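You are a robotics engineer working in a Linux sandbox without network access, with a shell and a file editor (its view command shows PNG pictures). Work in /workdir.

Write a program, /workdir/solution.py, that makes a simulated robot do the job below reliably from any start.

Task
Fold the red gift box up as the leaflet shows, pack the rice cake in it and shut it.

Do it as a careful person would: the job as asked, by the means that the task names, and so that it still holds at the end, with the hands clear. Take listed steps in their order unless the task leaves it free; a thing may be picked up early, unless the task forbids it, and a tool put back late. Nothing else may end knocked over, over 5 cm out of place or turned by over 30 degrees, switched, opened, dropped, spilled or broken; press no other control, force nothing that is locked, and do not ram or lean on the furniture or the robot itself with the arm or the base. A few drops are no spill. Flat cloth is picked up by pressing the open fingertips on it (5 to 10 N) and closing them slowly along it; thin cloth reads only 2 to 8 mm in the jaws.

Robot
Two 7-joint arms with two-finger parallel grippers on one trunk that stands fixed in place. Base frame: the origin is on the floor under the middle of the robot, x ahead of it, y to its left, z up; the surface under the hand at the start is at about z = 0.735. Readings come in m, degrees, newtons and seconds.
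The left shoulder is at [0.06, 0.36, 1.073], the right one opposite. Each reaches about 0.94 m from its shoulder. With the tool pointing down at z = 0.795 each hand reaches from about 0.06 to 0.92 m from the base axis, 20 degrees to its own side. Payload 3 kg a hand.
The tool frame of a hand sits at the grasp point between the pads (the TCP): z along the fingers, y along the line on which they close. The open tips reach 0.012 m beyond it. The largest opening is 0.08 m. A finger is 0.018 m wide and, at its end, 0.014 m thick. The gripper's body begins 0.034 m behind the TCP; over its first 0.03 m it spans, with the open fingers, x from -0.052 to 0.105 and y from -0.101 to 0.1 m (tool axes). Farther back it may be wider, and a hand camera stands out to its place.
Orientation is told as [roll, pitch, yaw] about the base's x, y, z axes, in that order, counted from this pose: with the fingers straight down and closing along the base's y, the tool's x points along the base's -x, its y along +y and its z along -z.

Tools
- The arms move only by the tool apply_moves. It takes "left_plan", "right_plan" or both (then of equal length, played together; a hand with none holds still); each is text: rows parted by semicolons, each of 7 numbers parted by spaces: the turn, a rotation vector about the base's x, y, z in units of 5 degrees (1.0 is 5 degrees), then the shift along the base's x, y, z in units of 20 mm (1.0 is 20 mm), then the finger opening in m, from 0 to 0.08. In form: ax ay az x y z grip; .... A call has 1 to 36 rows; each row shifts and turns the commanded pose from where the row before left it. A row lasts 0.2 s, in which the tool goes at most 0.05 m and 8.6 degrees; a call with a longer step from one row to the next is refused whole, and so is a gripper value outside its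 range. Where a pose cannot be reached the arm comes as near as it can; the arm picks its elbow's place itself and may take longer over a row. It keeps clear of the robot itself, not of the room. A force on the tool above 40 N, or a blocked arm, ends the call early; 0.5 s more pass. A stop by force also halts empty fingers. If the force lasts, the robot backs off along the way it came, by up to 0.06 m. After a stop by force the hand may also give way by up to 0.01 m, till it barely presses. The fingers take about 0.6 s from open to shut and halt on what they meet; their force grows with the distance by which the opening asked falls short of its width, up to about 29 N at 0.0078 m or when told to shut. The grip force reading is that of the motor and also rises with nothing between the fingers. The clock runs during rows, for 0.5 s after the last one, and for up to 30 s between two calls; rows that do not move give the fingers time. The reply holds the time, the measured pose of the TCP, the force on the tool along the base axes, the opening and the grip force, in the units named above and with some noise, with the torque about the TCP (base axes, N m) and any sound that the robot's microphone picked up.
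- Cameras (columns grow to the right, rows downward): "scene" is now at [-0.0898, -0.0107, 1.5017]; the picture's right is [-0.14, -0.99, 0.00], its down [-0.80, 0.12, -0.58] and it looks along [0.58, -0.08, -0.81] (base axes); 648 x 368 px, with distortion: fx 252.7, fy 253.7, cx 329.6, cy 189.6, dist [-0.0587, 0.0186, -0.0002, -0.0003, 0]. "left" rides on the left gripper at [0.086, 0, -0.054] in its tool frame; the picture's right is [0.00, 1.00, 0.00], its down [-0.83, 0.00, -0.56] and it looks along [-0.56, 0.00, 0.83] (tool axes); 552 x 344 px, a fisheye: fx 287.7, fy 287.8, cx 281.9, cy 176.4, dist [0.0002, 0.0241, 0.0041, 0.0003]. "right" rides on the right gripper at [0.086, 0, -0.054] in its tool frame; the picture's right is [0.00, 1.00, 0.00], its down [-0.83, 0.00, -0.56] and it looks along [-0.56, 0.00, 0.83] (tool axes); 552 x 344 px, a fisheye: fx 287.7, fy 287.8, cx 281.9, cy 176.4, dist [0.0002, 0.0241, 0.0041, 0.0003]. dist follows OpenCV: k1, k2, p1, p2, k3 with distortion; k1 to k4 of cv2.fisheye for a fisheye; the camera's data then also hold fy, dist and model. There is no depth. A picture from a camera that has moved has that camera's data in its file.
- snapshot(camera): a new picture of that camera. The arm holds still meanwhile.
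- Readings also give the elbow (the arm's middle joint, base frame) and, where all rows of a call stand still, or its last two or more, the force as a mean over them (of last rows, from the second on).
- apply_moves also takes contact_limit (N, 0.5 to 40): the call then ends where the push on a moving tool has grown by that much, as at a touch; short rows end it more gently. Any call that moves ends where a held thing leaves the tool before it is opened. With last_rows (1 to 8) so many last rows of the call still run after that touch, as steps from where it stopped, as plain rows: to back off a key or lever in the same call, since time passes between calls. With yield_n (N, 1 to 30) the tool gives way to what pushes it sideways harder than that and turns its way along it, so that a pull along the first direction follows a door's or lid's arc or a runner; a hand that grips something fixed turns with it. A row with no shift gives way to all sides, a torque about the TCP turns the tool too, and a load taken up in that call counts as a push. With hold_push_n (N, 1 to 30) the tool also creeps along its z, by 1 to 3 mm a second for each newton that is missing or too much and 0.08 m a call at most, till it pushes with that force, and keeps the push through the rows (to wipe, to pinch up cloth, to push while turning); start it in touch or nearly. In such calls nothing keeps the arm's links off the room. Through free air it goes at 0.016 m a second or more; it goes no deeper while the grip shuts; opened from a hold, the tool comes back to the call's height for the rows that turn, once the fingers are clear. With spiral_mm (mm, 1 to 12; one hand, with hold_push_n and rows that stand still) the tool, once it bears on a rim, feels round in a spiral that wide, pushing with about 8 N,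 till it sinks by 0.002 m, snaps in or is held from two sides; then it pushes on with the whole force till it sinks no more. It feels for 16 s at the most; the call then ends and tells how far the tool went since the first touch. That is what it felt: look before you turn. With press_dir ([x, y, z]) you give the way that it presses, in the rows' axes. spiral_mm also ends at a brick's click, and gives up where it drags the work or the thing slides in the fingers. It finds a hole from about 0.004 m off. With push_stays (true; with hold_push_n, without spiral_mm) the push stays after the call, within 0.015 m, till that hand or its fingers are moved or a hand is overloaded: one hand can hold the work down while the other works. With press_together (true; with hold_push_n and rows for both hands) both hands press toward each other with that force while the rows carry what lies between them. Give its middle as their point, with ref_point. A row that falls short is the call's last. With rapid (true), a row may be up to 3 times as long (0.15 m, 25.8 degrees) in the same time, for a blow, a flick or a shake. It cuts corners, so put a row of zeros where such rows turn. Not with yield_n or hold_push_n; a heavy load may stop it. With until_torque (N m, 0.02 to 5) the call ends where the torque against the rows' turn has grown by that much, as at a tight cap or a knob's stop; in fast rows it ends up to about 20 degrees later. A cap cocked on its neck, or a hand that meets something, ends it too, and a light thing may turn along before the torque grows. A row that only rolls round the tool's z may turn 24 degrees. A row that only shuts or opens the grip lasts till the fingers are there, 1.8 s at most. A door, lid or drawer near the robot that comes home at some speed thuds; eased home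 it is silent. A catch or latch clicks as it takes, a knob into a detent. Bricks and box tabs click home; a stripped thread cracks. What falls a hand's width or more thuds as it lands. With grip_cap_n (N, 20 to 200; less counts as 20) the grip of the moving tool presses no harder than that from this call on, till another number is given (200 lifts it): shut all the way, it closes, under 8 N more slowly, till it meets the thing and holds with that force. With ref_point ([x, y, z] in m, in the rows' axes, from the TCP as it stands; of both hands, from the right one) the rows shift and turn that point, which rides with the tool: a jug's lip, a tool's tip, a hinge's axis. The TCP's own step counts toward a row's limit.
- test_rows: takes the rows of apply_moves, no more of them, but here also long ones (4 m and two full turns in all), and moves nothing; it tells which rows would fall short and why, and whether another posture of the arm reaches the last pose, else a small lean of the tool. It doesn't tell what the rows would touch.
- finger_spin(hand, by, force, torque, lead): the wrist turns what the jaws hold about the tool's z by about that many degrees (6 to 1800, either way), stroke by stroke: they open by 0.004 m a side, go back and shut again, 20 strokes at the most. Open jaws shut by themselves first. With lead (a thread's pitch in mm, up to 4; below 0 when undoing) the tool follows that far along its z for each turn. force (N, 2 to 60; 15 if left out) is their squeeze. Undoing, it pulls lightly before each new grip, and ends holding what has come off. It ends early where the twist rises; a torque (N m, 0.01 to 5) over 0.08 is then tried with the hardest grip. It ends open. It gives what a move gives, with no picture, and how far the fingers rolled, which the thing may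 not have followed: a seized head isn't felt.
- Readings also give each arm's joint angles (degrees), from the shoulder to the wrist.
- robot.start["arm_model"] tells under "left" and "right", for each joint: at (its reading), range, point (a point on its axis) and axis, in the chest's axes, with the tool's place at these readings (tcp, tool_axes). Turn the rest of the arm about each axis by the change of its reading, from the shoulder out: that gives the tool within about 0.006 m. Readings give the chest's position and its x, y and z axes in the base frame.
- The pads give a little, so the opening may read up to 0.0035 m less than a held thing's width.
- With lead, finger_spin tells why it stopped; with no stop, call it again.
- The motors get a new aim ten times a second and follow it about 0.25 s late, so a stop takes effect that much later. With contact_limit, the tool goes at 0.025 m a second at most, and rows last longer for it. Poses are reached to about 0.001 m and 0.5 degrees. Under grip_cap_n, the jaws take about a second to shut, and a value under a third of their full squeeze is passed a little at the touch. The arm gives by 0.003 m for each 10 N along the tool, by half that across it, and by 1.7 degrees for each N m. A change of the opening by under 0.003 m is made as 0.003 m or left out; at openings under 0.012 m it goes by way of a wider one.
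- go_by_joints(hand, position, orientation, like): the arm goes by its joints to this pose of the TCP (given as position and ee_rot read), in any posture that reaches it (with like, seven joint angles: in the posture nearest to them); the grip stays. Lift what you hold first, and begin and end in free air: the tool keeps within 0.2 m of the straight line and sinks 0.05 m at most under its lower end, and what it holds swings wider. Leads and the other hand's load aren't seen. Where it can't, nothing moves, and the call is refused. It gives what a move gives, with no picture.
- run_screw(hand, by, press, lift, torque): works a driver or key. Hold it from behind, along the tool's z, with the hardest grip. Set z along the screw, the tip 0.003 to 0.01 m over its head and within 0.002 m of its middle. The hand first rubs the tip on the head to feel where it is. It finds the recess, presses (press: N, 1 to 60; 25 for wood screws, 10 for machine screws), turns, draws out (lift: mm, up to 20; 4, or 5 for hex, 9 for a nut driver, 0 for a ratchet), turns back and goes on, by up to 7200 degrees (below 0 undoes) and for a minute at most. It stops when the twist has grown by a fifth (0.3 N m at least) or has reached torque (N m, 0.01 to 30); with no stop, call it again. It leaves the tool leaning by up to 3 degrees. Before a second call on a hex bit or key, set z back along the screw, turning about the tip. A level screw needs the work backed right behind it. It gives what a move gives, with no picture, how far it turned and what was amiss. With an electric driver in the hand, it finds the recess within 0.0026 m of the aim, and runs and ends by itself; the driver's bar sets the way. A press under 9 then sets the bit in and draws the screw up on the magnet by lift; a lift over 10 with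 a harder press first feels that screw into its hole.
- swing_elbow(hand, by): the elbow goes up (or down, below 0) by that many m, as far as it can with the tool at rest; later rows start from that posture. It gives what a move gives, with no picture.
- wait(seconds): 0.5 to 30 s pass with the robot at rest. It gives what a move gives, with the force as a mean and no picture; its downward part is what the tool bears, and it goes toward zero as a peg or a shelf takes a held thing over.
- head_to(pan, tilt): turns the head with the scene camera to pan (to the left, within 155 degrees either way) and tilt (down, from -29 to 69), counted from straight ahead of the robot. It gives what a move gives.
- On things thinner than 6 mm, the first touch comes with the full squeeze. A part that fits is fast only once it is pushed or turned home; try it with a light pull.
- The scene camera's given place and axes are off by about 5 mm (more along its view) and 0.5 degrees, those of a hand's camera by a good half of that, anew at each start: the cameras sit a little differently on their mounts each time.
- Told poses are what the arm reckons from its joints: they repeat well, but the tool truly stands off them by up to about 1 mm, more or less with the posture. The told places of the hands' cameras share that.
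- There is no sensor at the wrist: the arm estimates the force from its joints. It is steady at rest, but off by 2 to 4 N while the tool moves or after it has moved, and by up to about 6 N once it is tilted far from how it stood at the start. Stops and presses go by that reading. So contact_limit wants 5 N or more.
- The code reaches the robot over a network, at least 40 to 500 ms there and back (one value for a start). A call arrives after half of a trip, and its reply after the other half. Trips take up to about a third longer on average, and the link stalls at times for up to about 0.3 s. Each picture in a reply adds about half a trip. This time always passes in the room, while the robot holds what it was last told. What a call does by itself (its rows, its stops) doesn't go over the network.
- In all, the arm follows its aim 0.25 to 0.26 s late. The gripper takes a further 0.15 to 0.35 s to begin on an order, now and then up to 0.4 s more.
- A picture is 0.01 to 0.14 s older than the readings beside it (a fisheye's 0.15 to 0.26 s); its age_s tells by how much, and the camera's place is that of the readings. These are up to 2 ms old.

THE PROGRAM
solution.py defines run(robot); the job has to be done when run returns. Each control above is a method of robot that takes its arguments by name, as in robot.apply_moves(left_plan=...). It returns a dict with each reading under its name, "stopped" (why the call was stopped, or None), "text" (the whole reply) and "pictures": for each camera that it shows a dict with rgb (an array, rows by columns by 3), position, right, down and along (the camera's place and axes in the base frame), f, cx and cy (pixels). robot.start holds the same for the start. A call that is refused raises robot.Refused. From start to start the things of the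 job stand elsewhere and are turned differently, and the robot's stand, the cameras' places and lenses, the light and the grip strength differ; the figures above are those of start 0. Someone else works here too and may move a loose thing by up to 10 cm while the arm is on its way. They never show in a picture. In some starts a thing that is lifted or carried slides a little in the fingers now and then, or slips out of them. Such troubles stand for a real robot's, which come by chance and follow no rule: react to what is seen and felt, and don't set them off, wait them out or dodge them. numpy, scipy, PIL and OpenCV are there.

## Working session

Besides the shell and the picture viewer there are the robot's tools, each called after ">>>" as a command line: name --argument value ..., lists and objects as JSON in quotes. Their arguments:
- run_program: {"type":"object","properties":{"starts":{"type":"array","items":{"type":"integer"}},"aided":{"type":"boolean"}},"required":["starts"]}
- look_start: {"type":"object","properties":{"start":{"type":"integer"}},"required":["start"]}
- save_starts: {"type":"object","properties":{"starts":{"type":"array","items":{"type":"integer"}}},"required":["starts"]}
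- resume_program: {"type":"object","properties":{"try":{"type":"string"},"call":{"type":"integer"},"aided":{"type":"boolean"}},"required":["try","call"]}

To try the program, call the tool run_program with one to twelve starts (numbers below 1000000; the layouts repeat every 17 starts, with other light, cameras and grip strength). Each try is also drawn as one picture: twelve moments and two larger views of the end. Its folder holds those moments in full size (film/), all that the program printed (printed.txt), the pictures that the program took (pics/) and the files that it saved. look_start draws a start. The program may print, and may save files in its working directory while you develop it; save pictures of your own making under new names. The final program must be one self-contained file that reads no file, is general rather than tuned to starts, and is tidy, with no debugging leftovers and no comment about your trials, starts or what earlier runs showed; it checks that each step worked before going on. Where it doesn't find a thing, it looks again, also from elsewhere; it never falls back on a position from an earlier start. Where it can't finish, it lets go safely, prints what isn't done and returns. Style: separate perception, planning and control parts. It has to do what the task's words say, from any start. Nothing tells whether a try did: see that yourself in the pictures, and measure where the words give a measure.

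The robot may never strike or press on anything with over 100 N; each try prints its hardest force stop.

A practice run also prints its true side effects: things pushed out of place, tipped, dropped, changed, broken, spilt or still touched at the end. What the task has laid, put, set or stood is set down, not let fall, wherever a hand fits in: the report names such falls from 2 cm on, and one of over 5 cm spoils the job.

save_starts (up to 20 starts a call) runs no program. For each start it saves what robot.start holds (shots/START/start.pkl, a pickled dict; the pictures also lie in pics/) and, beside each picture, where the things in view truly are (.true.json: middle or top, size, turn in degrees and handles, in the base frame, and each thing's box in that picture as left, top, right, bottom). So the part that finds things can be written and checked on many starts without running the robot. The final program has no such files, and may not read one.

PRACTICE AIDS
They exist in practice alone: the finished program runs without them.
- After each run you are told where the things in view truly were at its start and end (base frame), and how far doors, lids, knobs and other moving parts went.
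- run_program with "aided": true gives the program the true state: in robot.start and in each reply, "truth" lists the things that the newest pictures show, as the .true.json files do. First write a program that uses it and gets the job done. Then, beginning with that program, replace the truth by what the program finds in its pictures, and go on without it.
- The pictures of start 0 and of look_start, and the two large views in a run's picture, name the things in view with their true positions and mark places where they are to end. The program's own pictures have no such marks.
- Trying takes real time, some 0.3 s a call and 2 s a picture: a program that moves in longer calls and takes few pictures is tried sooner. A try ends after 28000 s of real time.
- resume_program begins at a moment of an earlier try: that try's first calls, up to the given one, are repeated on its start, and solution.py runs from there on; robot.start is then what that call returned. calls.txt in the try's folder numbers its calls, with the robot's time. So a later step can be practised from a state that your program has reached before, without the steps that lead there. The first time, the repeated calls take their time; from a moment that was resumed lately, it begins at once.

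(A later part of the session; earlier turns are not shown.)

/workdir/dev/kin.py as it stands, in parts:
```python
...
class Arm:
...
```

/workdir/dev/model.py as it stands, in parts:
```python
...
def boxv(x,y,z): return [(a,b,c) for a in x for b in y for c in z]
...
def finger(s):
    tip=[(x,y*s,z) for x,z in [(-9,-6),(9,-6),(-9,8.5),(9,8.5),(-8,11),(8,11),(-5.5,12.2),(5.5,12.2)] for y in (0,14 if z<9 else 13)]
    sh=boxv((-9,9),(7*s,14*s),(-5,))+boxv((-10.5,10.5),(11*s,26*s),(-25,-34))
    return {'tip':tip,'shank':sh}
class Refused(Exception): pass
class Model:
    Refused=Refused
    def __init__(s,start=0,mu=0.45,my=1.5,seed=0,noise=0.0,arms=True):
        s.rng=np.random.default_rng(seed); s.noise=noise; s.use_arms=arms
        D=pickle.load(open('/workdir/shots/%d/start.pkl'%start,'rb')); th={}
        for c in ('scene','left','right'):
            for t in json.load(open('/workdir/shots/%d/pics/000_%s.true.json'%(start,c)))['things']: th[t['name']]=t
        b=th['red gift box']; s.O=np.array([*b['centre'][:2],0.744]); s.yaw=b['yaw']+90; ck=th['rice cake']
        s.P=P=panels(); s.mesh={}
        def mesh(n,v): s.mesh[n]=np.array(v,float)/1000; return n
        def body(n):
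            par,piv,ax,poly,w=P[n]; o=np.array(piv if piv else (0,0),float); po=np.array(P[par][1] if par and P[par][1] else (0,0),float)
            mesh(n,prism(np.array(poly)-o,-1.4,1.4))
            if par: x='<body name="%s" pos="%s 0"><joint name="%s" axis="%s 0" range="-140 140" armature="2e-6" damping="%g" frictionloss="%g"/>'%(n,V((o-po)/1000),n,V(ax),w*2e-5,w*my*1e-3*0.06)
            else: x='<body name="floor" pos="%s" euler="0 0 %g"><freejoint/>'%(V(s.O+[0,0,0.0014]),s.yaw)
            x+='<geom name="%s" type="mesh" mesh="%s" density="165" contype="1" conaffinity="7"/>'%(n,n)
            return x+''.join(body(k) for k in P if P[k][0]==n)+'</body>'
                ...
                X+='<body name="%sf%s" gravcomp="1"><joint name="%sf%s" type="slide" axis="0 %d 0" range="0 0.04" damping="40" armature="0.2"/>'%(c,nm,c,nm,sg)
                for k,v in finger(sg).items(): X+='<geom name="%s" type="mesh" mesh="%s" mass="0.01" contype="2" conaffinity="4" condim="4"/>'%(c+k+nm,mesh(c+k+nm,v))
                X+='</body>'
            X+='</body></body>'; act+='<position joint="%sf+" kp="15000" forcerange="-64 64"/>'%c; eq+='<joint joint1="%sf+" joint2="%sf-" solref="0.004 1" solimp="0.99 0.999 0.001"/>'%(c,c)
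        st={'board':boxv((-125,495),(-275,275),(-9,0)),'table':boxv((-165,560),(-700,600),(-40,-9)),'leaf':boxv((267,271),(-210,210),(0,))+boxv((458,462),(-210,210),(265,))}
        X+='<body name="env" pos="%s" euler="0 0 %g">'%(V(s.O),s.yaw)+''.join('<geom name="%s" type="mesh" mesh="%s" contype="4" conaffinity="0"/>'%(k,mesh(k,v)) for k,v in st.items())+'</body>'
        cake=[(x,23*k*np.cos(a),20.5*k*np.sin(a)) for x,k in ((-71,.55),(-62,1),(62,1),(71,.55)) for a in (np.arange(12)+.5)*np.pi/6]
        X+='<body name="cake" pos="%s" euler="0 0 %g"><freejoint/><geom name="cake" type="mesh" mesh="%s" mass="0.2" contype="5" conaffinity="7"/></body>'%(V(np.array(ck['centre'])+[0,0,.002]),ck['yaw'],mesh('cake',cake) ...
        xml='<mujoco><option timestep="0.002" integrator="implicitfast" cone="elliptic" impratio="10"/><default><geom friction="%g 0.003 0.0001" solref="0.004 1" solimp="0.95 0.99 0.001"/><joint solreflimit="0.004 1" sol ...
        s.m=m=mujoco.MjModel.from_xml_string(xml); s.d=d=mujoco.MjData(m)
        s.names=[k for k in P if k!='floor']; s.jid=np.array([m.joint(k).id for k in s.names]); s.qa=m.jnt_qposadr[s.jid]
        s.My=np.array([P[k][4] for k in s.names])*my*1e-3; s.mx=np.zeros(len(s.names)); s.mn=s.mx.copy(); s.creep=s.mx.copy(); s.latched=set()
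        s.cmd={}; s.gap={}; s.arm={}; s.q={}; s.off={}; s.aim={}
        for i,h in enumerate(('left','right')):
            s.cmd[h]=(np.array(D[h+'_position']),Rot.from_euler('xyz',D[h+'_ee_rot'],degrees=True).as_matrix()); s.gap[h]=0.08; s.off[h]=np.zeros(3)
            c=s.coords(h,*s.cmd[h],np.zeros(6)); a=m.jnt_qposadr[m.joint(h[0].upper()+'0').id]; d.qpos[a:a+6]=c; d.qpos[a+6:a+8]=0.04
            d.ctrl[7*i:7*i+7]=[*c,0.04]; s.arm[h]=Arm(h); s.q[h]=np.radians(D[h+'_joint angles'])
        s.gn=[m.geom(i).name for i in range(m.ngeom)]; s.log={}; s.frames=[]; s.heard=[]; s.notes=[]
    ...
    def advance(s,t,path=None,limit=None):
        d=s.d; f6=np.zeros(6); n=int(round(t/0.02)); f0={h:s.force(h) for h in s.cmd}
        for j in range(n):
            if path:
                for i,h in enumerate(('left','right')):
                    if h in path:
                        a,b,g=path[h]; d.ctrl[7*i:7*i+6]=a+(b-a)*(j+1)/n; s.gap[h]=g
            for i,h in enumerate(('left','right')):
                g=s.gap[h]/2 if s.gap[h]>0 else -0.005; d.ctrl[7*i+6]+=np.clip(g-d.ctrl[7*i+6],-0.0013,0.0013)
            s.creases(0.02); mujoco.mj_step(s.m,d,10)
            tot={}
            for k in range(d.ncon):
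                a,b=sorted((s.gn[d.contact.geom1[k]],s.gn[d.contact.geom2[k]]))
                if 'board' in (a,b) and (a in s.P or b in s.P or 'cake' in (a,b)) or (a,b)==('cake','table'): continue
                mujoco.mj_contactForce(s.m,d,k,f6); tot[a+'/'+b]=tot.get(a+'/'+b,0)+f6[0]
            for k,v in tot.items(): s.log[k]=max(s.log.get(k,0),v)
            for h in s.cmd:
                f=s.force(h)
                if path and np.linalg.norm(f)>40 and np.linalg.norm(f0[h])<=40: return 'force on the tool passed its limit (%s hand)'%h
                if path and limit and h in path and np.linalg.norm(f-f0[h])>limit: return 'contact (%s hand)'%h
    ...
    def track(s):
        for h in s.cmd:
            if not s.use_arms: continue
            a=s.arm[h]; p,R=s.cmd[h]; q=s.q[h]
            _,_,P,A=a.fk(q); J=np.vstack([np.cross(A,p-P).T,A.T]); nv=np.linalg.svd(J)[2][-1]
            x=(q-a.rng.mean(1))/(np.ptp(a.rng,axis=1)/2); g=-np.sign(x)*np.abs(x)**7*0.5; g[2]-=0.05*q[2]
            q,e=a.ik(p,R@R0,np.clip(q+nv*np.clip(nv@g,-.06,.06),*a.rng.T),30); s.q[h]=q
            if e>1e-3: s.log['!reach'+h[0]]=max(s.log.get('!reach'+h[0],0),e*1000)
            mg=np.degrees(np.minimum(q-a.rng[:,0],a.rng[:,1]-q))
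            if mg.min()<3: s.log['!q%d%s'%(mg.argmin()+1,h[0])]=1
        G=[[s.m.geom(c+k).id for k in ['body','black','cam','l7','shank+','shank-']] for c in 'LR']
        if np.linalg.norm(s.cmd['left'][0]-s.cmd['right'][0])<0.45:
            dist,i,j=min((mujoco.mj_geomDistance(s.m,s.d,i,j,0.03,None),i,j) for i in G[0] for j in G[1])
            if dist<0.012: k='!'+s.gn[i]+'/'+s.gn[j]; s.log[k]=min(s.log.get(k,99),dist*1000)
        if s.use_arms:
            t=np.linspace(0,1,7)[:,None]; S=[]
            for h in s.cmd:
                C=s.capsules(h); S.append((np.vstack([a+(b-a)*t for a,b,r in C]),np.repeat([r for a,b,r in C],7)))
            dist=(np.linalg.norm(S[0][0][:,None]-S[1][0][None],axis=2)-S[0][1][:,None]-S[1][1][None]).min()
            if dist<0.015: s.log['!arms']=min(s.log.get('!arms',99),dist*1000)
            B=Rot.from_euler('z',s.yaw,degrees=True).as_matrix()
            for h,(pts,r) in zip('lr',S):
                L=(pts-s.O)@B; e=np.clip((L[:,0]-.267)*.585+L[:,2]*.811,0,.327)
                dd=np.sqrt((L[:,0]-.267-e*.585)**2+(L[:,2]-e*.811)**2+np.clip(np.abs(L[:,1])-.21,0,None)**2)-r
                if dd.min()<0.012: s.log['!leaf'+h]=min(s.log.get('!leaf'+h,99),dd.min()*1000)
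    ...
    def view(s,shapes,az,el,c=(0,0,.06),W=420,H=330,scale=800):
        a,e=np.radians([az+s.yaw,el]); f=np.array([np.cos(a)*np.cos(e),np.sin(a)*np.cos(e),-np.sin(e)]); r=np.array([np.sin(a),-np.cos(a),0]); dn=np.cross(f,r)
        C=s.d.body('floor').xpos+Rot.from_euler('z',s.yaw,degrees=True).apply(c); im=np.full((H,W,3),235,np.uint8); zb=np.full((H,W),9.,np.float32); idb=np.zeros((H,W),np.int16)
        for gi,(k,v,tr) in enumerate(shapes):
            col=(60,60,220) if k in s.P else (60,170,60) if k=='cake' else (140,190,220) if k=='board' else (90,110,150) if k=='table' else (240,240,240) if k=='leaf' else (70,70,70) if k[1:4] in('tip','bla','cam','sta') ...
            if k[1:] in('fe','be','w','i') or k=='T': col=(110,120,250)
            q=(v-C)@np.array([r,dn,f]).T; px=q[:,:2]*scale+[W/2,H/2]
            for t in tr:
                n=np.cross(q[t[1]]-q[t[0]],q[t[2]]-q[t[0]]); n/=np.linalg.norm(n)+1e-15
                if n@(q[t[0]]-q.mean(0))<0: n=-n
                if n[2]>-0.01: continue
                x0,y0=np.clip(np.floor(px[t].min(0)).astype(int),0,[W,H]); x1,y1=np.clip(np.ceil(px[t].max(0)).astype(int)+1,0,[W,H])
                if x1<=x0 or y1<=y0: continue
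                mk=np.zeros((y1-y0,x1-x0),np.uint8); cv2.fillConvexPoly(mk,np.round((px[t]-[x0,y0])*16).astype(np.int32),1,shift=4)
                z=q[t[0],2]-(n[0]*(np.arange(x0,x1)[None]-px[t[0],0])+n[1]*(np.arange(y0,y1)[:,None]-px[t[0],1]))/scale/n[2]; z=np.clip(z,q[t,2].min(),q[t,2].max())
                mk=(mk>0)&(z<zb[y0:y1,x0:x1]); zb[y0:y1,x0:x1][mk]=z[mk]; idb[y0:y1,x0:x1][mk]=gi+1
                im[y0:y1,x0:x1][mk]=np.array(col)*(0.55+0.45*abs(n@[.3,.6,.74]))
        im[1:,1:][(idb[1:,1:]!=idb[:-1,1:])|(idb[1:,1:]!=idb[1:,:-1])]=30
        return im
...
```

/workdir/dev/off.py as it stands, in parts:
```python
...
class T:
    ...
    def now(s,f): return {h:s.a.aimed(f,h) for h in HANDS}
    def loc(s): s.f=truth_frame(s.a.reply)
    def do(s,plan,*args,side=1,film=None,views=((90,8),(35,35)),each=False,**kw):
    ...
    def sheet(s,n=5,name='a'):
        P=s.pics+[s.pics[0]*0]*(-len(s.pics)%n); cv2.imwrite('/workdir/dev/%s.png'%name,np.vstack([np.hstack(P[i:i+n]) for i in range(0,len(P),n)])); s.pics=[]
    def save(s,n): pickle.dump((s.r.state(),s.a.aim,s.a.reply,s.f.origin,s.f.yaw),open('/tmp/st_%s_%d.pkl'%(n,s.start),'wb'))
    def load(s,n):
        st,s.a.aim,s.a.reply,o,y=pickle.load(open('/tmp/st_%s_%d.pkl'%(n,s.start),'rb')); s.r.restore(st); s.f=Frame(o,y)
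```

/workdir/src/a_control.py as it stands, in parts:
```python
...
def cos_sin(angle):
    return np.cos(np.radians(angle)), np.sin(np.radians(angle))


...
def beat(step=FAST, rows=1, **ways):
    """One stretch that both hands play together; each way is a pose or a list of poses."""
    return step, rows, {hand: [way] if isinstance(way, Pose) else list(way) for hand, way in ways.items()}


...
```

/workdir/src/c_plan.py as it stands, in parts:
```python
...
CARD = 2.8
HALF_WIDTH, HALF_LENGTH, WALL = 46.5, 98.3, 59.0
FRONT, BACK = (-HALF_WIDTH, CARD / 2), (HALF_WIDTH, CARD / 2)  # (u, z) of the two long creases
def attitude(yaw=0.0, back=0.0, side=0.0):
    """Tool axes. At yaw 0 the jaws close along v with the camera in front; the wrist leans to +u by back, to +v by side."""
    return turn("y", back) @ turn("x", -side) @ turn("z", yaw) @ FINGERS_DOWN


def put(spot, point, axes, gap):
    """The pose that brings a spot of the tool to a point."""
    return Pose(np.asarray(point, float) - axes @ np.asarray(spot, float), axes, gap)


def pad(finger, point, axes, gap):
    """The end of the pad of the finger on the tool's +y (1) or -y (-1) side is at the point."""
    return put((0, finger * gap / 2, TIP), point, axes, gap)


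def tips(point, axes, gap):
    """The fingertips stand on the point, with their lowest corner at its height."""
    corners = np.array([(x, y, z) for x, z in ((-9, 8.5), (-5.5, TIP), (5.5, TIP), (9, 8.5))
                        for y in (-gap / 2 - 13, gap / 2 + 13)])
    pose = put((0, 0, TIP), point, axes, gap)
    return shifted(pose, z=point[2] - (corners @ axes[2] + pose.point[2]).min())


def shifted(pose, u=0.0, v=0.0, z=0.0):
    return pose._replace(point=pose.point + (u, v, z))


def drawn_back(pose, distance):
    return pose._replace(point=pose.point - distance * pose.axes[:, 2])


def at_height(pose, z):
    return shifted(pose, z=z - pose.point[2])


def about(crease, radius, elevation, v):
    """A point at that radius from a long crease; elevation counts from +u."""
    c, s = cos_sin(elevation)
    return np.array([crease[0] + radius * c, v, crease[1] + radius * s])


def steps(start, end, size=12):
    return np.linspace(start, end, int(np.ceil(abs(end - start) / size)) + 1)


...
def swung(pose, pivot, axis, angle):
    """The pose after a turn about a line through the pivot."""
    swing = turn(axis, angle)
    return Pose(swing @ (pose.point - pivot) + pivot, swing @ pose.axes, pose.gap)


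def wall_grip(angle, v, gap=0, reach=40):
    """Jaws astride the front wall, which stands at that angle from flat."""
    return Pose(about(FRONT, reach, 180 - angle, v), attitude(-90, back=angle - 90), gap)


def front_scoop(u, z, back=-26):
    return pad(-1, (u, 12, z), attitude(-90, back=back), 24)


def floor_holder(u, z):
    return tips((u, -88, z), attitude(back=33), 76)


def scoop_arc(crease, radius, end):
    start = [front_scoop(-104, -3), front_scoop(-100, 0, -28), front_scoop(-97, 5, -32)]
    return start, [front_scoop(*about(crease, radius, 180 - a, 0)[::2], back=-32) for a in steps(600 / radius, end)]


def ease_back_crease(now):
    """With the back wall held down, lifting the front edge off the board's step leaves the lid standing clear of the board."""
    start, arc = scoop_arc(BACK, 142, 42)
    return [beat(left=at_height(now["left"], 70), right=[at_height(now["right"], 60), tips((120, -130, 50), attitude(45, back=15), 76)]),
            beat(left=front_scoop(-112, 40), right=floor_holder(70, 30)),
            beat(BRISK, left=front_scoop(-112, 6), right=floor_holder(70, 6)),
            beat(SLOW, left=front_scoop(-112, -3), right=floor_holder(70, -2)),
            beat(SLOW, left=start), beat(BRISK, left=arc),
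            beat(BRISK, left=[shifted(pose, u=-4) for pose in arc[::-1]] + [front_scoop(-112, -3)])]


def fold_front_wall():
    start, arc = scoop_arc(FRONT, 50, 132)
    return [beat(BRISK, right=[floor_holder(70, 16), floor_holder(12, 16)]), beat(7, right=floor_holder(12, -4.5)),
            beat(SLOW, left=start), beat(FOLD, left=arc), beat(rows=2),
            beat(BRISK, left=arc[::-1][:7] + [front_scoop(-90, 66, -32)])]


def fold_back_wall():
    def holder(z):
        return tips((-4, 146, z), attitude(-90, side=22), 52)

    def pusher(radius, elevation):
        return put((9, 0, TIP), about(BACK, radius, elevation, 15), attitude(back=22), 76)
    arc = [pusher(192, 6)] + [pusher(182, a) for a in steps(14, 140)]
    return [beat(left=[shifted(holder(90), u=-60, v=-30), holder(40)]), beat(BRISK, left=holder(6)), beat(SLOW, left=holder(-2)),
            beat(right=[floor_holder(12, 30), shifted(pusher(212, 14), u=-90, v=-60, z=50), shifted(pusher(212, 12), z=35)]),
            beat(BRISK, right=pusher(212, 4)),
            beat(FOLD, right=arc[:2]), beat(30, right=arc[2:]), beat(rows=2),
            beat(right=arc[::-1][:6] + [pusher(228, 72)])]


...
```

```bash
cd /workdir; sed -i 's/solimp="0.95 0.99 0.001"/solimp="%s 0.001"/; s/<\/mujoco>'"'"'%(mu,/<\/mujoco>'"'"'%(mu,imp,/; s/noise=0.0,arms=True)/noise=0.0,arms=True,imp="0.99 0.998")/' dev/model.py; python3 - <<'EOF'
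s=open('/workdir/src/c_plan.py').read()
s=s[:s.index('def floor_holder')]
s+='''def floor_holder(u, z):
    return tips((u, -88, z), attitude(back=28), 76)


def scoop_arc(crease, radius, end):
    start = [front_scoop(-104, -3), front_scoop(-100, 0, -28), front_scoop(-97, 5, -32)]
    return start, [front_scoop(*about(crease, radius, 180 - a, 0)[::2], back=-32) for a in steps(600 / radius, end)]


def ease_back_crease(now):
    """With the back wall held down, lifting the front edge off the board's step leaves the lid standing clear of the board."""
    start, arc = scoop_arc(BACK, 142, 52)
    down = [shifted(pose, u=-3) for pose in arc[::-1]] + [front_scoop(-110, -3)]
    return [beat(left=at_height(now["left"], 70), right=[at_height(now["right"], 60), tips((120, -130, 50), attitude(45, back=15), 76)]),
            beat(left=front_scoop(-112, 40), right=floor_holder(70, 30)),
            beat(BRISK, left=front_scoop(-112, 6), right=floor_holder(70, 6)),
            beat(SLOW, left=front_scoop(-112, -3), right=floor_holder(70, -2)),
            beat(SLOW, left=start), beat(BRISK, left=arc), beat(BRISK, left=down[:3]),
            beat(BRISK, right=[floor_holder(70, 32), floor_holder(12, 32)]),
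            beat(15, left=down[3:], right=floor_holder(12, 6)), beat(SLOW, right=floor_holder(12, -4.5))]


def fold_front_wall():
    start, arc = scoop_arc(FRONT, 50, 132)
    return [beat(SLOW, left=start), beat(FOLD, left=arc), beat(rows=2),
            beat(BRISK, left=arc[::-1][:7] + [front_scoop(-90, 66, -32)])]


def fold_back_wall():
    def holder(z):
        return tips((-4, 155, z), attitude(-90, side=24), 52)

    def pusher(radius, elevation):
        return put((9, 0, TIP), about(BACK, radius, elevation, 10), attitude(back=18), 76)
    arc = [pusher(196, 9)] + [pusher(182, a) for a in steps(20, 140)]
    return [beat(left=[shifted(holder(90), u=-60, v=-30), holder(40)]), beat(BRISK, left=holder(6)), beat(SLOW, left=holder(-2)),
            beat(right=[floor_holder(12, 30), shifted(pusher(208, 22), u=-90, v=-60, z=40), shifted(pusher(208, 22), z=25)]),
            beat(BRISK, right=pusher(208, 9)),
            beat(FOLD, right=arc[:2]), beat(30, right=arc[2:]), beat(rows=2),
            beat(right=arc[::-1][:6] + [pusher(228, 72)])]


def take_front_wall(now, angle, v):
    grip = wall_grip(angle, v, 30, reach=32)
    return [beat(left=[at_height(now["left"], 100), drawn_back(grip, 70)], right=tips((60, -220, 200), attitude(), 76)),
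            beat(BRISK, left=grip), beat(left=grip._replace(gap=0))]


def ear_point(end, wall, fold, along, up):
    """A point of the right ear of the front (-1) or back (1) wall: along from its hinge, up from the wall's foot."""
    (cw, sw), (cf, sf) = cos_sin(wall), cos_sin(fold)
    return np.array([end * (HALF_WIDTH + up * cw - along * sf * sw), -95 - along * cf, CARD / 2 + up * sw + along * sf * cw])


def fold_ear(end, wall, slant):
    """The pad of the outer finger meets the ear's free edge aslant and sweeps it round."""
    def pusher(fold, along):
        return pad(-1, ear_point(end, wall, fold, along, np.interp(fold, (0, 90), (32, 24))) - (0, 0, 9), attitude(end * slant), 40)
    c, s = cos_sin(slant)
    start = shifted(pusher(0, 40), u=end * 12 * s, v=-12 * c)
    arc = [pusher(fold, np.interp(fold, (20, 70), (40, 30))) for fold in steps(0, 120, 15)]
    return [beat(right=at_height(start, 95)), beat(BRISK, right=start), beat(FOLD, right=arc), beat(),
            beat(BRISK, right=arc[::-1][:5] + [shifted(arc[3], u=end * 4, v=-4)]), beat(right=at_height(arc[3], 95))]
'''
open('/workdir/src/c_plan.py','w').write(s)
EOF
cat > dev/o1.py <<'EOF'
exec(open('/workdir/dev/off.py').read())
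t=T(1)
t.do(slide_forward,40); t.loc()
t.do(ease_back_crease); t.do(fold_front_wall); t.loc(); t.do(fold_back_wall); t.loc(); t.save('walls')
t.do(take_front_wall,62,60); t.loc(); t.save('grip')
V=((90,8),(60,50))
t.do(fold_ear,1,62,45,film=[10,14,18,21],views=V);t.do(fold_ear,-1,62,40,film=[16,20,24,40],views=V)
t.sheet(4)
EOF
time python3 dev/o1.py
```

```text
slide_forward t=6 d[-40.   0.] y0.1 t0 |  | Ltip-/board=9 Ltip-/lw=5 Rtip+/board=9 Rtip+/rw=5
ease_back_crease t=13 d[9. 3.] y-2.1 t1 |  | B/Rtip+=62 F/Ltip-=6 Rtip-/rbe=20 TROUBLE stopped in row 28: force on the tool passed its limit (right hand)
fold_front_wall t=21 d[9. 3.] y-2.1 t1 |  | B/Rtip+=2 Rtip-/rbe=3
fold_back_wall t=32 d[-0. -0.] y0.0 t0 |  | B/Rtip+=1 Ltip+/lt=8 Ltip-/lt=7 Rtip-/rbe=2
take_front_wall t=35 d[ 0. -0.] y-0.0 t1 |  | Ltip+/lt=1 Ltip-/lt=1
fold_ear t=41 d[-0.  0.] y-0.0 t1 |  | !arms=7
fold_ear t=48 d[-0.  0.] y-0.0 t0 |  | !Lblack/Rcam=-4 !arms=4 !q4r=1
real	0m10.158s
user	0m9.625s
sys	0m0.188s
```

View /workdir/dev/a.png

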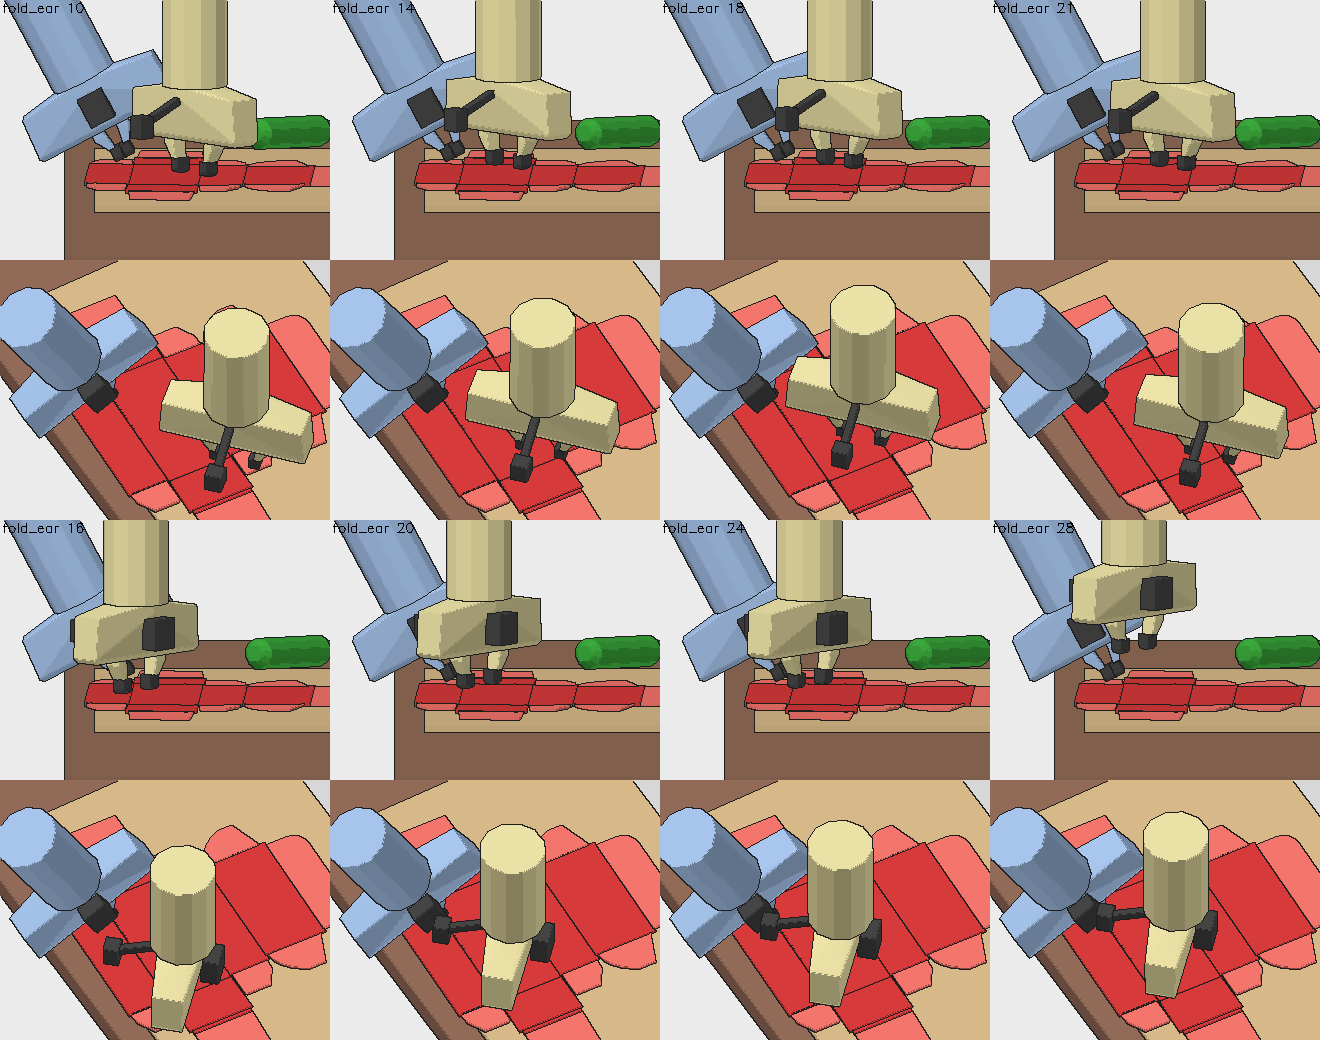

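```bash
cd /workdir; python3 - <<'EOF'
s=open('dev/model.py').read()
s=s.replace('imp="0.99 0.998")','imp="0.95 0.99",heavy=6,ref=0.005)')
s=s.replace("""x='<body name="%s" pos="%s 0"><joint""","""x='<body gravcomp="GC" name="%s" pos="%s 0"><joint""").replace("""x='<body name="floor" pos""","""x='<body gravcomp="GC" name="floor" pos""").replace('density="165"','density="DENS"')
s=s.replace("        s.m=m=mujoco","        xml=xml.replace('GC',str(1-1/heavy)).replace('DENS',str(165*heavy)).replace('0.0001\" solref=\"0.004 1\"','0.0001\" solref=\"%g 1\"'%ref)\n        s.m=m=mujoco")
open('dev/model.py','w').write(s)
EOF
cat > dev/o2.py <<'EOF'
exec(open('/workdir/dev/off.py').read())
for heavy,ref in ((4,0.006),(10,0.008)):
    print(heavy,ref)
    t=T(1,heavy=heavy,ref=ref)
    t.do(slide_forward,40); t.loc()
    t.do(ease_back_crease); t.do(fold_front_wall); t.loc(); t.do(fold_back_wall); t.loc(); t.save('walls')
    t.do(take_front_wall,62,60); t.loc(); t.save('grip')
    t.do(fold_ear,1,62,45);t.do(fold_ear,-1,62,40)
EOF
time python3 dev/o2.py
```

```text
4 0.006
slide_forward t=6 d[-40.   0.] y0.0 t0 |  | Ltip-/board=6 Ltip-/lw=2 Rtip+/board=6 Rtip+/rw=2
ease_back_crease t=18 d[14.  1.] y-0.7 t0 | B=18 | B/Rtip+=12 F/Ltip-=4 Rtip+/floor=12 Rtip-/rbe=7 Rtip-/ro=11
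fold_front_wall t=23 d[14.  1.] y-0.8 t0 | B=17 | !arms=-14 Rtip+/floor=15 Rtip-/ro=12
fold_back_wall t=35 d[-3. -1.] y-1.1 t0 | B=123 Lid=6 lw=12 | Lblack/lw=4 Ltip+/li=1 Ltip+/lt=9 Ltip-/lt=8 Rshank+/T=2 Rshank-/T=1 Rtip+/T=3 Rtip+/floor=15 Rtip-/ro=12 floor/lbe=2 floor/rbe=1 lbe/lo=1 rbe/ro=1
take_front_wall t=38 d[-43. -61.] y24.4 t0 | B=60 | Lblack/lw=2 Lbody/lfe=1 Lbody/lw=1 Ltip+/lt=2
fold_ear t=44 d[-12.  65.] y-8.1 t1 | B=59 | Lbody/Lid=1 Lbody/lw=0 Rblack/rw=1 Rbody/rw=1 Rtip-/rbe=1
fold_ear t=51 d[-12.  65.] y-8.1 t2 | B=60 | !q4r=1 !reachr=9
10 0.008
slide_forward t=6 d[-41.  -0.] y-0.0 t0 |  | Ltip-/board=4 Ltip-/lw=2 Rtip+/board=4 Rtip+/rw=1
ease_back_crease t=18 d[15.  0.] y-0.6 t0 | B=17 | B/Rtip+=11 F/Ltip+=0 F/Ltip-=4 Rtip+/floor=12 Rtip-/rbe=6 Rtip-/ro=11
fold_front_wall t=23 d[15.  0.] y-0.6 t0 | B=17 | !Lbody/Rbody=0 !arms=-14 Rtip+/floor=14 Rtip-/ro=13
fold_back_wall t=35 d[-2. -0.] y-0.7 t0 | B=122 Lid=6 lw=13 | Lblack/lw=7 Ltip+/lt=10 Ltip-/lt=7 Rshank+/T=2 Rshank-/T=1 Rtip+/T=3 Rtip+/floor=14 Rtip-/ro=13 floor/lbe=2 floor/rbe=1 lbe/lo=1 rbe/ro=1
take_front_wall t=38 d[-90. -88.] y41.5 t62 | B=63 | Lblack/lw=2 Ltip+/lt=2
fold_ear t=45 d[-13.   6.] y-9.2 t60 | B=60 | F/Rbody=2 Lbody/lo=1 Ltip-/lw=1 Rbody/floor=1
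fold_ear t=51 d[12. 84.] y-10.6 t50 | B=59 | !q4r=1 !reachr=24 Lbody/floor=2 Lid/Ltip-=3 Ltip-/lw=3 Rtip+/ri=1 Rtip+/ro=12 Rtip+/rt=3 Rtip-/ro=9 Rtip-/rt=5
real	0m14.134s
user	0m13.987s
sys	0m0.108s
```

```bash
cd /workdir; sed -i 's/heavy=6,ref=0.005/heavy=3,ref=0.005/' dev/model.py; python3 - <<'EOF'
s=open('/workdir/src/c_plan.py').read()
s=s.replace('''beat(BRISK, left=arc), beat(BRISK, left=down[:3]),
            beat(BRISK, right=[floor_holder(70, 32), floor_holder(12, 32)]),
            beat(15, left=down[3:], right=floor_holder(12, 6)), beat(SLOW, right=floor_holder(12, -4.5))]''','''beat(BRISK, left=arc), beat(BRISK, left=down),
            beat(BRISK, right=[floor_holder(70, 22), floor_holder(12, 22), floor_holder(12, 6)]), beat(SLOW, right=floor_holder(12, -4.5))]''')
s=s.replace("tips((-4, 155, z), attitude(-90, side=24), 52)","tips((-4, 166, z), attitude(-90, side=24), 46)").replace("elevation, 10), attitude(back=18)","elevation, 20), attitude(back=18)")
open('/workdir/src/c_plan.py','w').write(s)
EOF
cat > dev/o1.py <<'EOF'
exec(open('/workdir/dev/off.py').read())
t=T(1)
t.do(slide_forward,40); t.loc()
t.do(ease_back_crease); t.do(fold_front_wall); t.loc(); t.do(fold_back_wall); t.loc(); t.save('walls')
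t.do(take_front_wall,62,60); t.loc(); t.save('grip')
V=((90,8),(60,50))
t.do(fold_ear,1,62,45,film=[10,14,18,21],views=V);t.do(fold_ear,-1,62,40,film=[16,20,24,40],views=V)
t.sheet(4)
EOF
time python3 dev/o1.py
```

```text
slide_forward t=6 d[-40.  -0.] y0.0 t0 |  | Ltip-/board=6 Ltip-/lw=2 Rtip+/board=7 Rtip+/rw=2
ease_back_crease t=17 d[1. 1.] y-0.7 t0 | B=17 | B/Rtip+=12 F/Ltip+=2 F/Ltip-=4 Rtip+/floor=15 Rtip-/rbe=7 Rtip-/ro=12
fold_front_wall t=23 d[6. 2.] y-2.5 t0 | F=62 B=16 | !Lbody/Rbody=0 !arms=-14 F/Ltip-=9 Rtip+/floor=16 Rtip-/ro=15
fold_back_wall t=34 d[-8. -1.] y-2.6 t0 | F=60 B=61 | Ltip+/li=10 Ltip-/li=8 Rshank+/T=2 Rshank-/T=2 Rtip+/T=2 Rtip+/floor=17 Rtip-/ro=10 floor/lbe=2 floor/rbe=1 lbe/lo=1 rbe/ro=1
take_front_wall t=38 d[-1.  0.] y-0.0 t0 | F=61 B=62 | F/Ltip+=28 F/Ltip-=37 Ltip+/li=1 Ltip-/li=1
fold_ear t=43 d[-3.  5.] y0.0 t2 | F=61 B=61 rbe=59 | !Lblack/Rbody=0 !arms=11 F/Lbody=40 F/Ltip+=51 F/Ltip-=49 Rblack/rw=2 Rbody/rw=3 Rtip-/rbe=6
fold_ear t=50 d[-3.  7.] y0.1 t3 | F=58 B=61 rbe=59 | !Lblack/Rcam=-4 !arms=11 !q4r=1 !reachr=6 F/Lbody=43 F/Ltip+=55 F/Ltip-=53 Rtip-/rfe=6
real	0m13.616s
user	0m13.394s
sys	0m0.167s
```

```bash
cd /workdir; python3 - <<'EOF'
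s=open('dev/model.py').read()
s=s.replace("for y in (0,14 if z<9 else 13)]","for y in (1.2,14 if z<9 else 13)]")
s=s.replace("return {'tip':tip,'shank':sh}","return {'tip':tip,'shank':sh,'pad':boxv((-8.5,8.5),(0,6*s),(-6,11.6))}")
s=s.replace("        s.m=m=mujoco","""        import re
        for k,v in s.mesh.items():
            if k in('floor','F','B','Lid','lo','ro','lt','rt','board','table') or 'pad' in k:
                xml=xml.replace('type="mesh" mesh="%s"'%k,'type="box" pos="%s" size="%s"'%(V((v.max(0)+v.min(0))/2),V(np.ptp(v,axis=0)/2)))
        s.m=m=mujoco""")
s=s.replace("""                a,b=sorted((s.gn[d.contact.geom1[k]],s.gn[d.contact.geom2[k]]))""","""                a,b=sorted((s.gn[d.contact.geom1[k]].replace('pad','tip'),s.gn[d.contact.geom2[k]].replace('pad','tip')))""")
s=s.replace("k[1:4] in('tip',","k[1:4] in('pad','tip',")
open('dev/model.py','w').write(s)
EOF
time python3 dev/o1.py
```

```text
slide_forward t=6 d[-40.  -0.] y0.0 t0 |  | Ltip-/board=7 Ltip-/lw=2 Rtip+/board=7 Rtip+/rw=3
ease_back_crease t=17 d[1. 1.] y-0.4 t0 | B=18 | B/Rtip+=12 F/Ltip+=2 F/Ltip-=5 Rtip+/floor=13 Rtip-/rbe=8 Rtip-/ro=11
fold_front_wall t=23 d[4. 1.] y-1.5 t0 | F=64 B=18 | !Lshank+/Rbody=0 !arms=-14 F/Ltip-=9 Rtip+/floor=12 Rtip-/ro=13
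fold_back_wall t=34 d[-7. -0.] y-2.1 t0 | F=61 B=61 | Ltip+/li=11 Ltip-/li=10 Rshank+/T=2 Rshank-/T=2 Rtip+/T=2 Rtip+/floor=12 Rtip-/ro=12 floor/lbe=2 floor/rbe=2 lbe/lo=1 rbe/ro=1
take_front_wall t=38 d[ 0. -0.] y-0.0 t0 | F=62 B=62 | F/Ltip+=32 F/Ltip-=32 Ltip+/li=2 Ltip-/li=2
fold_ear t=43 d[0. 1.] y0.4 t0 | F=62 B=59 rbe=62 | !arms=8 F/Ltip+=33 F/Ltip-=33 Rblack/rw=1 Rbody/rw=2 Rtip-/rbe=5
fold_ear t=50 d[-0.  1.] y0.0 t0 | F=62 B=61 rfe=70 rbe=59 | !Lblack/Rcam=-1 !arms=9 !q4r=1 !reachr=3 F/Ltip+=33 F/Ltip-=33 Rtip-/rfe=6
real	0m11.834s
user	0m11.610s
sys	0m0.108s
```

```bash
cd /workdir; sed -i "s/if dist<0.012: k=/if dist<0.012 and dist!=0: k=/" dev/model.py; cat > dev/o2.py <<'EOF'
import json,numpy as np
for s in range(17):
    th={}
    for c in ('scene','left','right'):
        for t in json.load(open('/workdir/shots/%d/pics/000_%s.true.json'%(s,c)))['things']: th[t['name']]=t
    b=th['red gift box']; c=th['rice cake']; a=np.radians(b['yaw']+90); R=np.array([[np.cos(a),-np.sin(a)],[np.sin(a),np.cos(a)]])
    d=(np.array(c['centre'][:2])-b['centre'][:2])@R*1000; y=np.radians(c['yaw'])-a; e=np.array([np.cos(y),np.sin(y)])*60
    print(s,b['centre'][:2],b['yaw']+90,'cake',d.round(),'ends',(d+e).round(),(d-e).round(),c['centre'][2],c['tilt'],[k for k in th if 'gift box' not in k and k!='rice cake'])
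EOF
python3 dev/o2.py; python3 - <<'EOF'
import sys; sys.path.insert(0,'/workdir/dev')
from kin import *
a=Arm('right'); print(np.degrees(a.rng).round().tolist()); print(a.pt[:2])
EOF
```

```text
0 [0.386, -0.192] 1.0 cake [107. 272.] ends [167. 268.] [ 47. 276.] 0.765 0 []
1 [0.425, -0.085] -1.0 cake [133. 314.] ends [170. 361.] [ 95. 268.] 0.761 6 []
2 [0.37, -0.021] 0.0 cake [176. 274.] ends [131. 235.] [221. 313.] 0.765 0 []
3 [0.409, -0.23] 2.0 cake [150. 254.] ends [198. 219.] [101. 289.] 0.765 0 []
4 [0.376, -0.14] 4.0 cake [129. 268.] ends [187. 252.] [ 71. 283.] 0.765 0 []
5 [0.464, -0.135] 2.0 cake [151. 271.] ends [210. 280.] [ 91. 262.] 0.765 0 []
6 [0.434, -0.14] -1.0 cake [107. 237.] ends [137. 289.] [ 77. 185.] 0.765 0 []
7 [0.617, -0.108] 47.0 cake [135. 191.] ends [195. 195.] [ 75. 187.] 0.765 0 []
8 [0.432, -0.186] -3.0 cake [ 31. 401.] ends [ 87. 423.] [-25. 380.] 0.756 0 []
9 [0.431, -0.131] -1.0 cake [121. 243.] ends [ 84. 290.] [158. 196.] 0.765 0 []
10 [0.385, -0.126] 1.0 cake [130. 233.] ends [ 72. 219.] [189. 246.] 0.765 0 []
11 [0.421, -0.139] 1.0 cake [181. 254.] ends [209. 307.] [154. 200.] 0.765 0 []
12 [0.437, -0.17] 2.0 cake [ 54. 349.] ends [114. 345.] [ -6. 354.] 0.756 0 []
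13 [0.42, -0.109] 1.0 cake [108. 231.] ends [105. 171.] [111. 291.] 0.765 0 []
14 [0.383, -0.075] 1.0 cake [170. 253.] ends [113. 235.] [228. 272.] 0.765 0 []
15 [0.364, -0.133] 2.0 cake [151. 240.] ends [115. 287.] [188. 193.] 0.765 0 []
16 [0.476, -0.072] 3.0 cake [161. 308.] ends [210. 273.] [113. 343.] 0.761 7 []
[[-164.0, 164.0], [-99.0, 99.0], [-164.0, 164.0], [6.0, 174.0], [-164.0, 164.0], [-33.0, 179.0], [-209.0, 119.0]]
[[ 0.0601 -0.3601  1.073 ]
 [ 0.0601 -0.3601  1.073 ]]
```

```bash
cd /workdir; python3 - <<'EOF'
s=open('/workdir/src/c_plan.py').read()
s=s.replace("(u, 12, z)","(u, 18, z)").replace("tips((u, -88, z), attitude(back=28), 76)","tips((u, -95, z), attitude(back=30), 76)")
s+='''

def carry(now, u, v, yaw):
    return [beat(BRISK, left=shifted(swung(now["left"], np.zeros(3), "z", yaw), u, v))]


def beside(radius, elevation, inward=0.0, z=CARD / 2):
    """A point at that radius from a line along the right side; elevation counts from outward."""
    c, s = cos_sin(elevation)
    return np.array([0, -HALF_LENGTH + inward - radius * c, z + radius * s])


def raise_side(now):
    """The left hand tips the box, so that the right one gets a pad under the side flap and folds it up."""
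    def scoop(point):
        return pad(-1, point, attitude(side=-27), 44)
    tipped = swung(now["left"], np.array([0, 224, 0]), "x", -4)
    arc = [scoop(beside(np.interp(a, (20, 90), (112, 100)), a)) for a in steps(16, 104)]
    return [beat(right=[at_height(now["right"], 100), scoop((0, -240, 70))]), beat(BRISK, left=tipped, right=scoop((0, -238, 12))),
            beat(FOLD, right=scoop((0, -217, 14))), beat(FOLD, left=now["left"], right=arc[0]), beat(BRISK, right=arc), beat(),
            beat(BRISK, right=arc[::-1][:5] + [scoop(beside(135, 45))])]


def roll_side(now, wall):
    """The back of the inner finger rolls the flap over the ears; then the jaws press the double wall shut."""
    def pusher(point, side):
        return put((0, 26 + 13, TIP), point, attitude(side=side), 52)

    def jaws(inward, z, side, gap):
        return put((0, 0, TIP), beside(0, 0, inward, z), attitude(side=side), gap)
    upright = swung(now["left"], about(FRONT, 0, 0, 0), "y", 87 - wall)
    rise = [pusher(beside(104, a), -15) for a in steps(38, 88)]
    over = [pusher(beside(np.interp(a, (90, 180), (44, 52)), a, 3.4, 62), -15) for a in steps(100, 180, 20)]
    return [beat(right=[shifted(rise[0], v=-25, z=50), shifted(rise[0], v=-15)]), beat(BRISK, right=rise),
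            beat(left=upright), beat(FOLD, right=over),
            beat(FOLD, right=[jaws(17, 38, -10, 52), jaws(14, 22, 0, 52)]), beat(FOLD, right=jaws(3.4, 21, 0, 24), rows=3),
            beat(right=jaws(3.4, 21, 0, 0)), beat(rows=2), beat(right=jaws(3.4, 21, 0, 26)), beat(BRISK, right=jaws(3.4, 85, 0, 26))]
'''
open('/workdir/src/c_plan.py','w').write(s)
EOF
cat > dev/o1.py <<'EOF'
exec(open('/workdir/dev/off.py').read())
t=T(1)
t.do(slide_forward,40); t.loc()
t.do(ease_back_crease); t.do(fold_front_wall); t.loc(); t.do(fold_back_wall); t.loc(); t.save('walls')
t.do(take_front_wall,62,70); t.loc(); t.do(carry,50,0,0); t.loc(); t.save('grip')
t.do(fold_ear,1,62,45);t.do(fold_ear,-1,62,35); t.save('ears')
V=((0,8),(20,45))
t.do(raise_side,film=[13,22,40],views=V); t.save('side')
t.do(roll_side,62,film=[8,15,19,23,28,33,50],views=V)
t.sheet(5)
EOF
time python3 dev/o1.py
```

```text
slide_forward t=6 d[-40.  -0.] y0.0 t0 |  | Ltip-/board=7 Ltip-/lw=2 Rtip+/board=7 Rtip+/rw=3
ease_back_crease t=17 d[1. 1.] y-0.5 t0 | B=18 | B/Rtip+=12 F/Ltip+=2 F/Ltip-=4 Rtip+/floor=13 Rtip-/rbe=8 Rtip-/ro=11
fold_front_wall t=23 d[4. 1.] y-1.9 t0 | F=63 B=18 | !arms=-3 F/Ltip-=9 Rtip+/floor=13 Rtip-/ro=14
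fold_back_wall t=34 d[-7. -0.] y-2.1 t0 | F=61 B=61 | Ltip+/li=11 Ltip-/li=10 Rshank+/T=2 Rshank-/T=2 Rtip+/T=2 Rtip+/floor=12 Rtip-/ro=12 floor/lbe=2 floor/rbe=2 lbe/lo=1 rbe/ro=1
take_front_wall t=38 d[-0. -0.] y-0.0 t0 | F=62 B=61 | F/Ltip+=32 F/Ltip-=32 Ltip+/li=2 Ltip-/li=1
carry t=39 d[50.  0.] y0.0 t0 | F=62 B=60 | F/Ltip+=32 F/Ltip-=32
fold_ear t=45 d[1. 1.] y0.4 t0 | F=62 B=60 rbe=62 | F/Ltip+=33 F/Ltip-=33 Rblack/rw=1 Rbody/rw=2 Rtip-/rbe=5
fold_ear t=51 d[-0.  1.] y0.0 t0 | F=62 B=61 rfe=70 rbe=59 | !arms=7 F/Ltip+=33 F/Ltip-=33 Rtip-/rfe=6
raise_side t=58 d[0. 1.] y0.1 t0 | F=62 B=60 rfe=71 rbe=62 ro=44 | F/Ltip+=32 F/Ltip-=32 Rtip-/ri=3 rbe/ro=2 rfe/ro=1
roll_side t=66 d[0. 1.] y-0.1 t0 | F=86 B=60 rfe=89 rbe=89 ro=89 rt=90 ri=90 | !arms=-5 F/Ltip+=32 F/Ltip-=32 Rshank+/ri=4 Rtip+/ri=32 Rtip-/ro=32 floor/ri=16 rbe/ri=4 rbe/ro=2 rfe/ri=8 rfe/ro=3 rfe/rt=2
real	0m13.950s
user	0m13.685s
sys	0m0.183s
```

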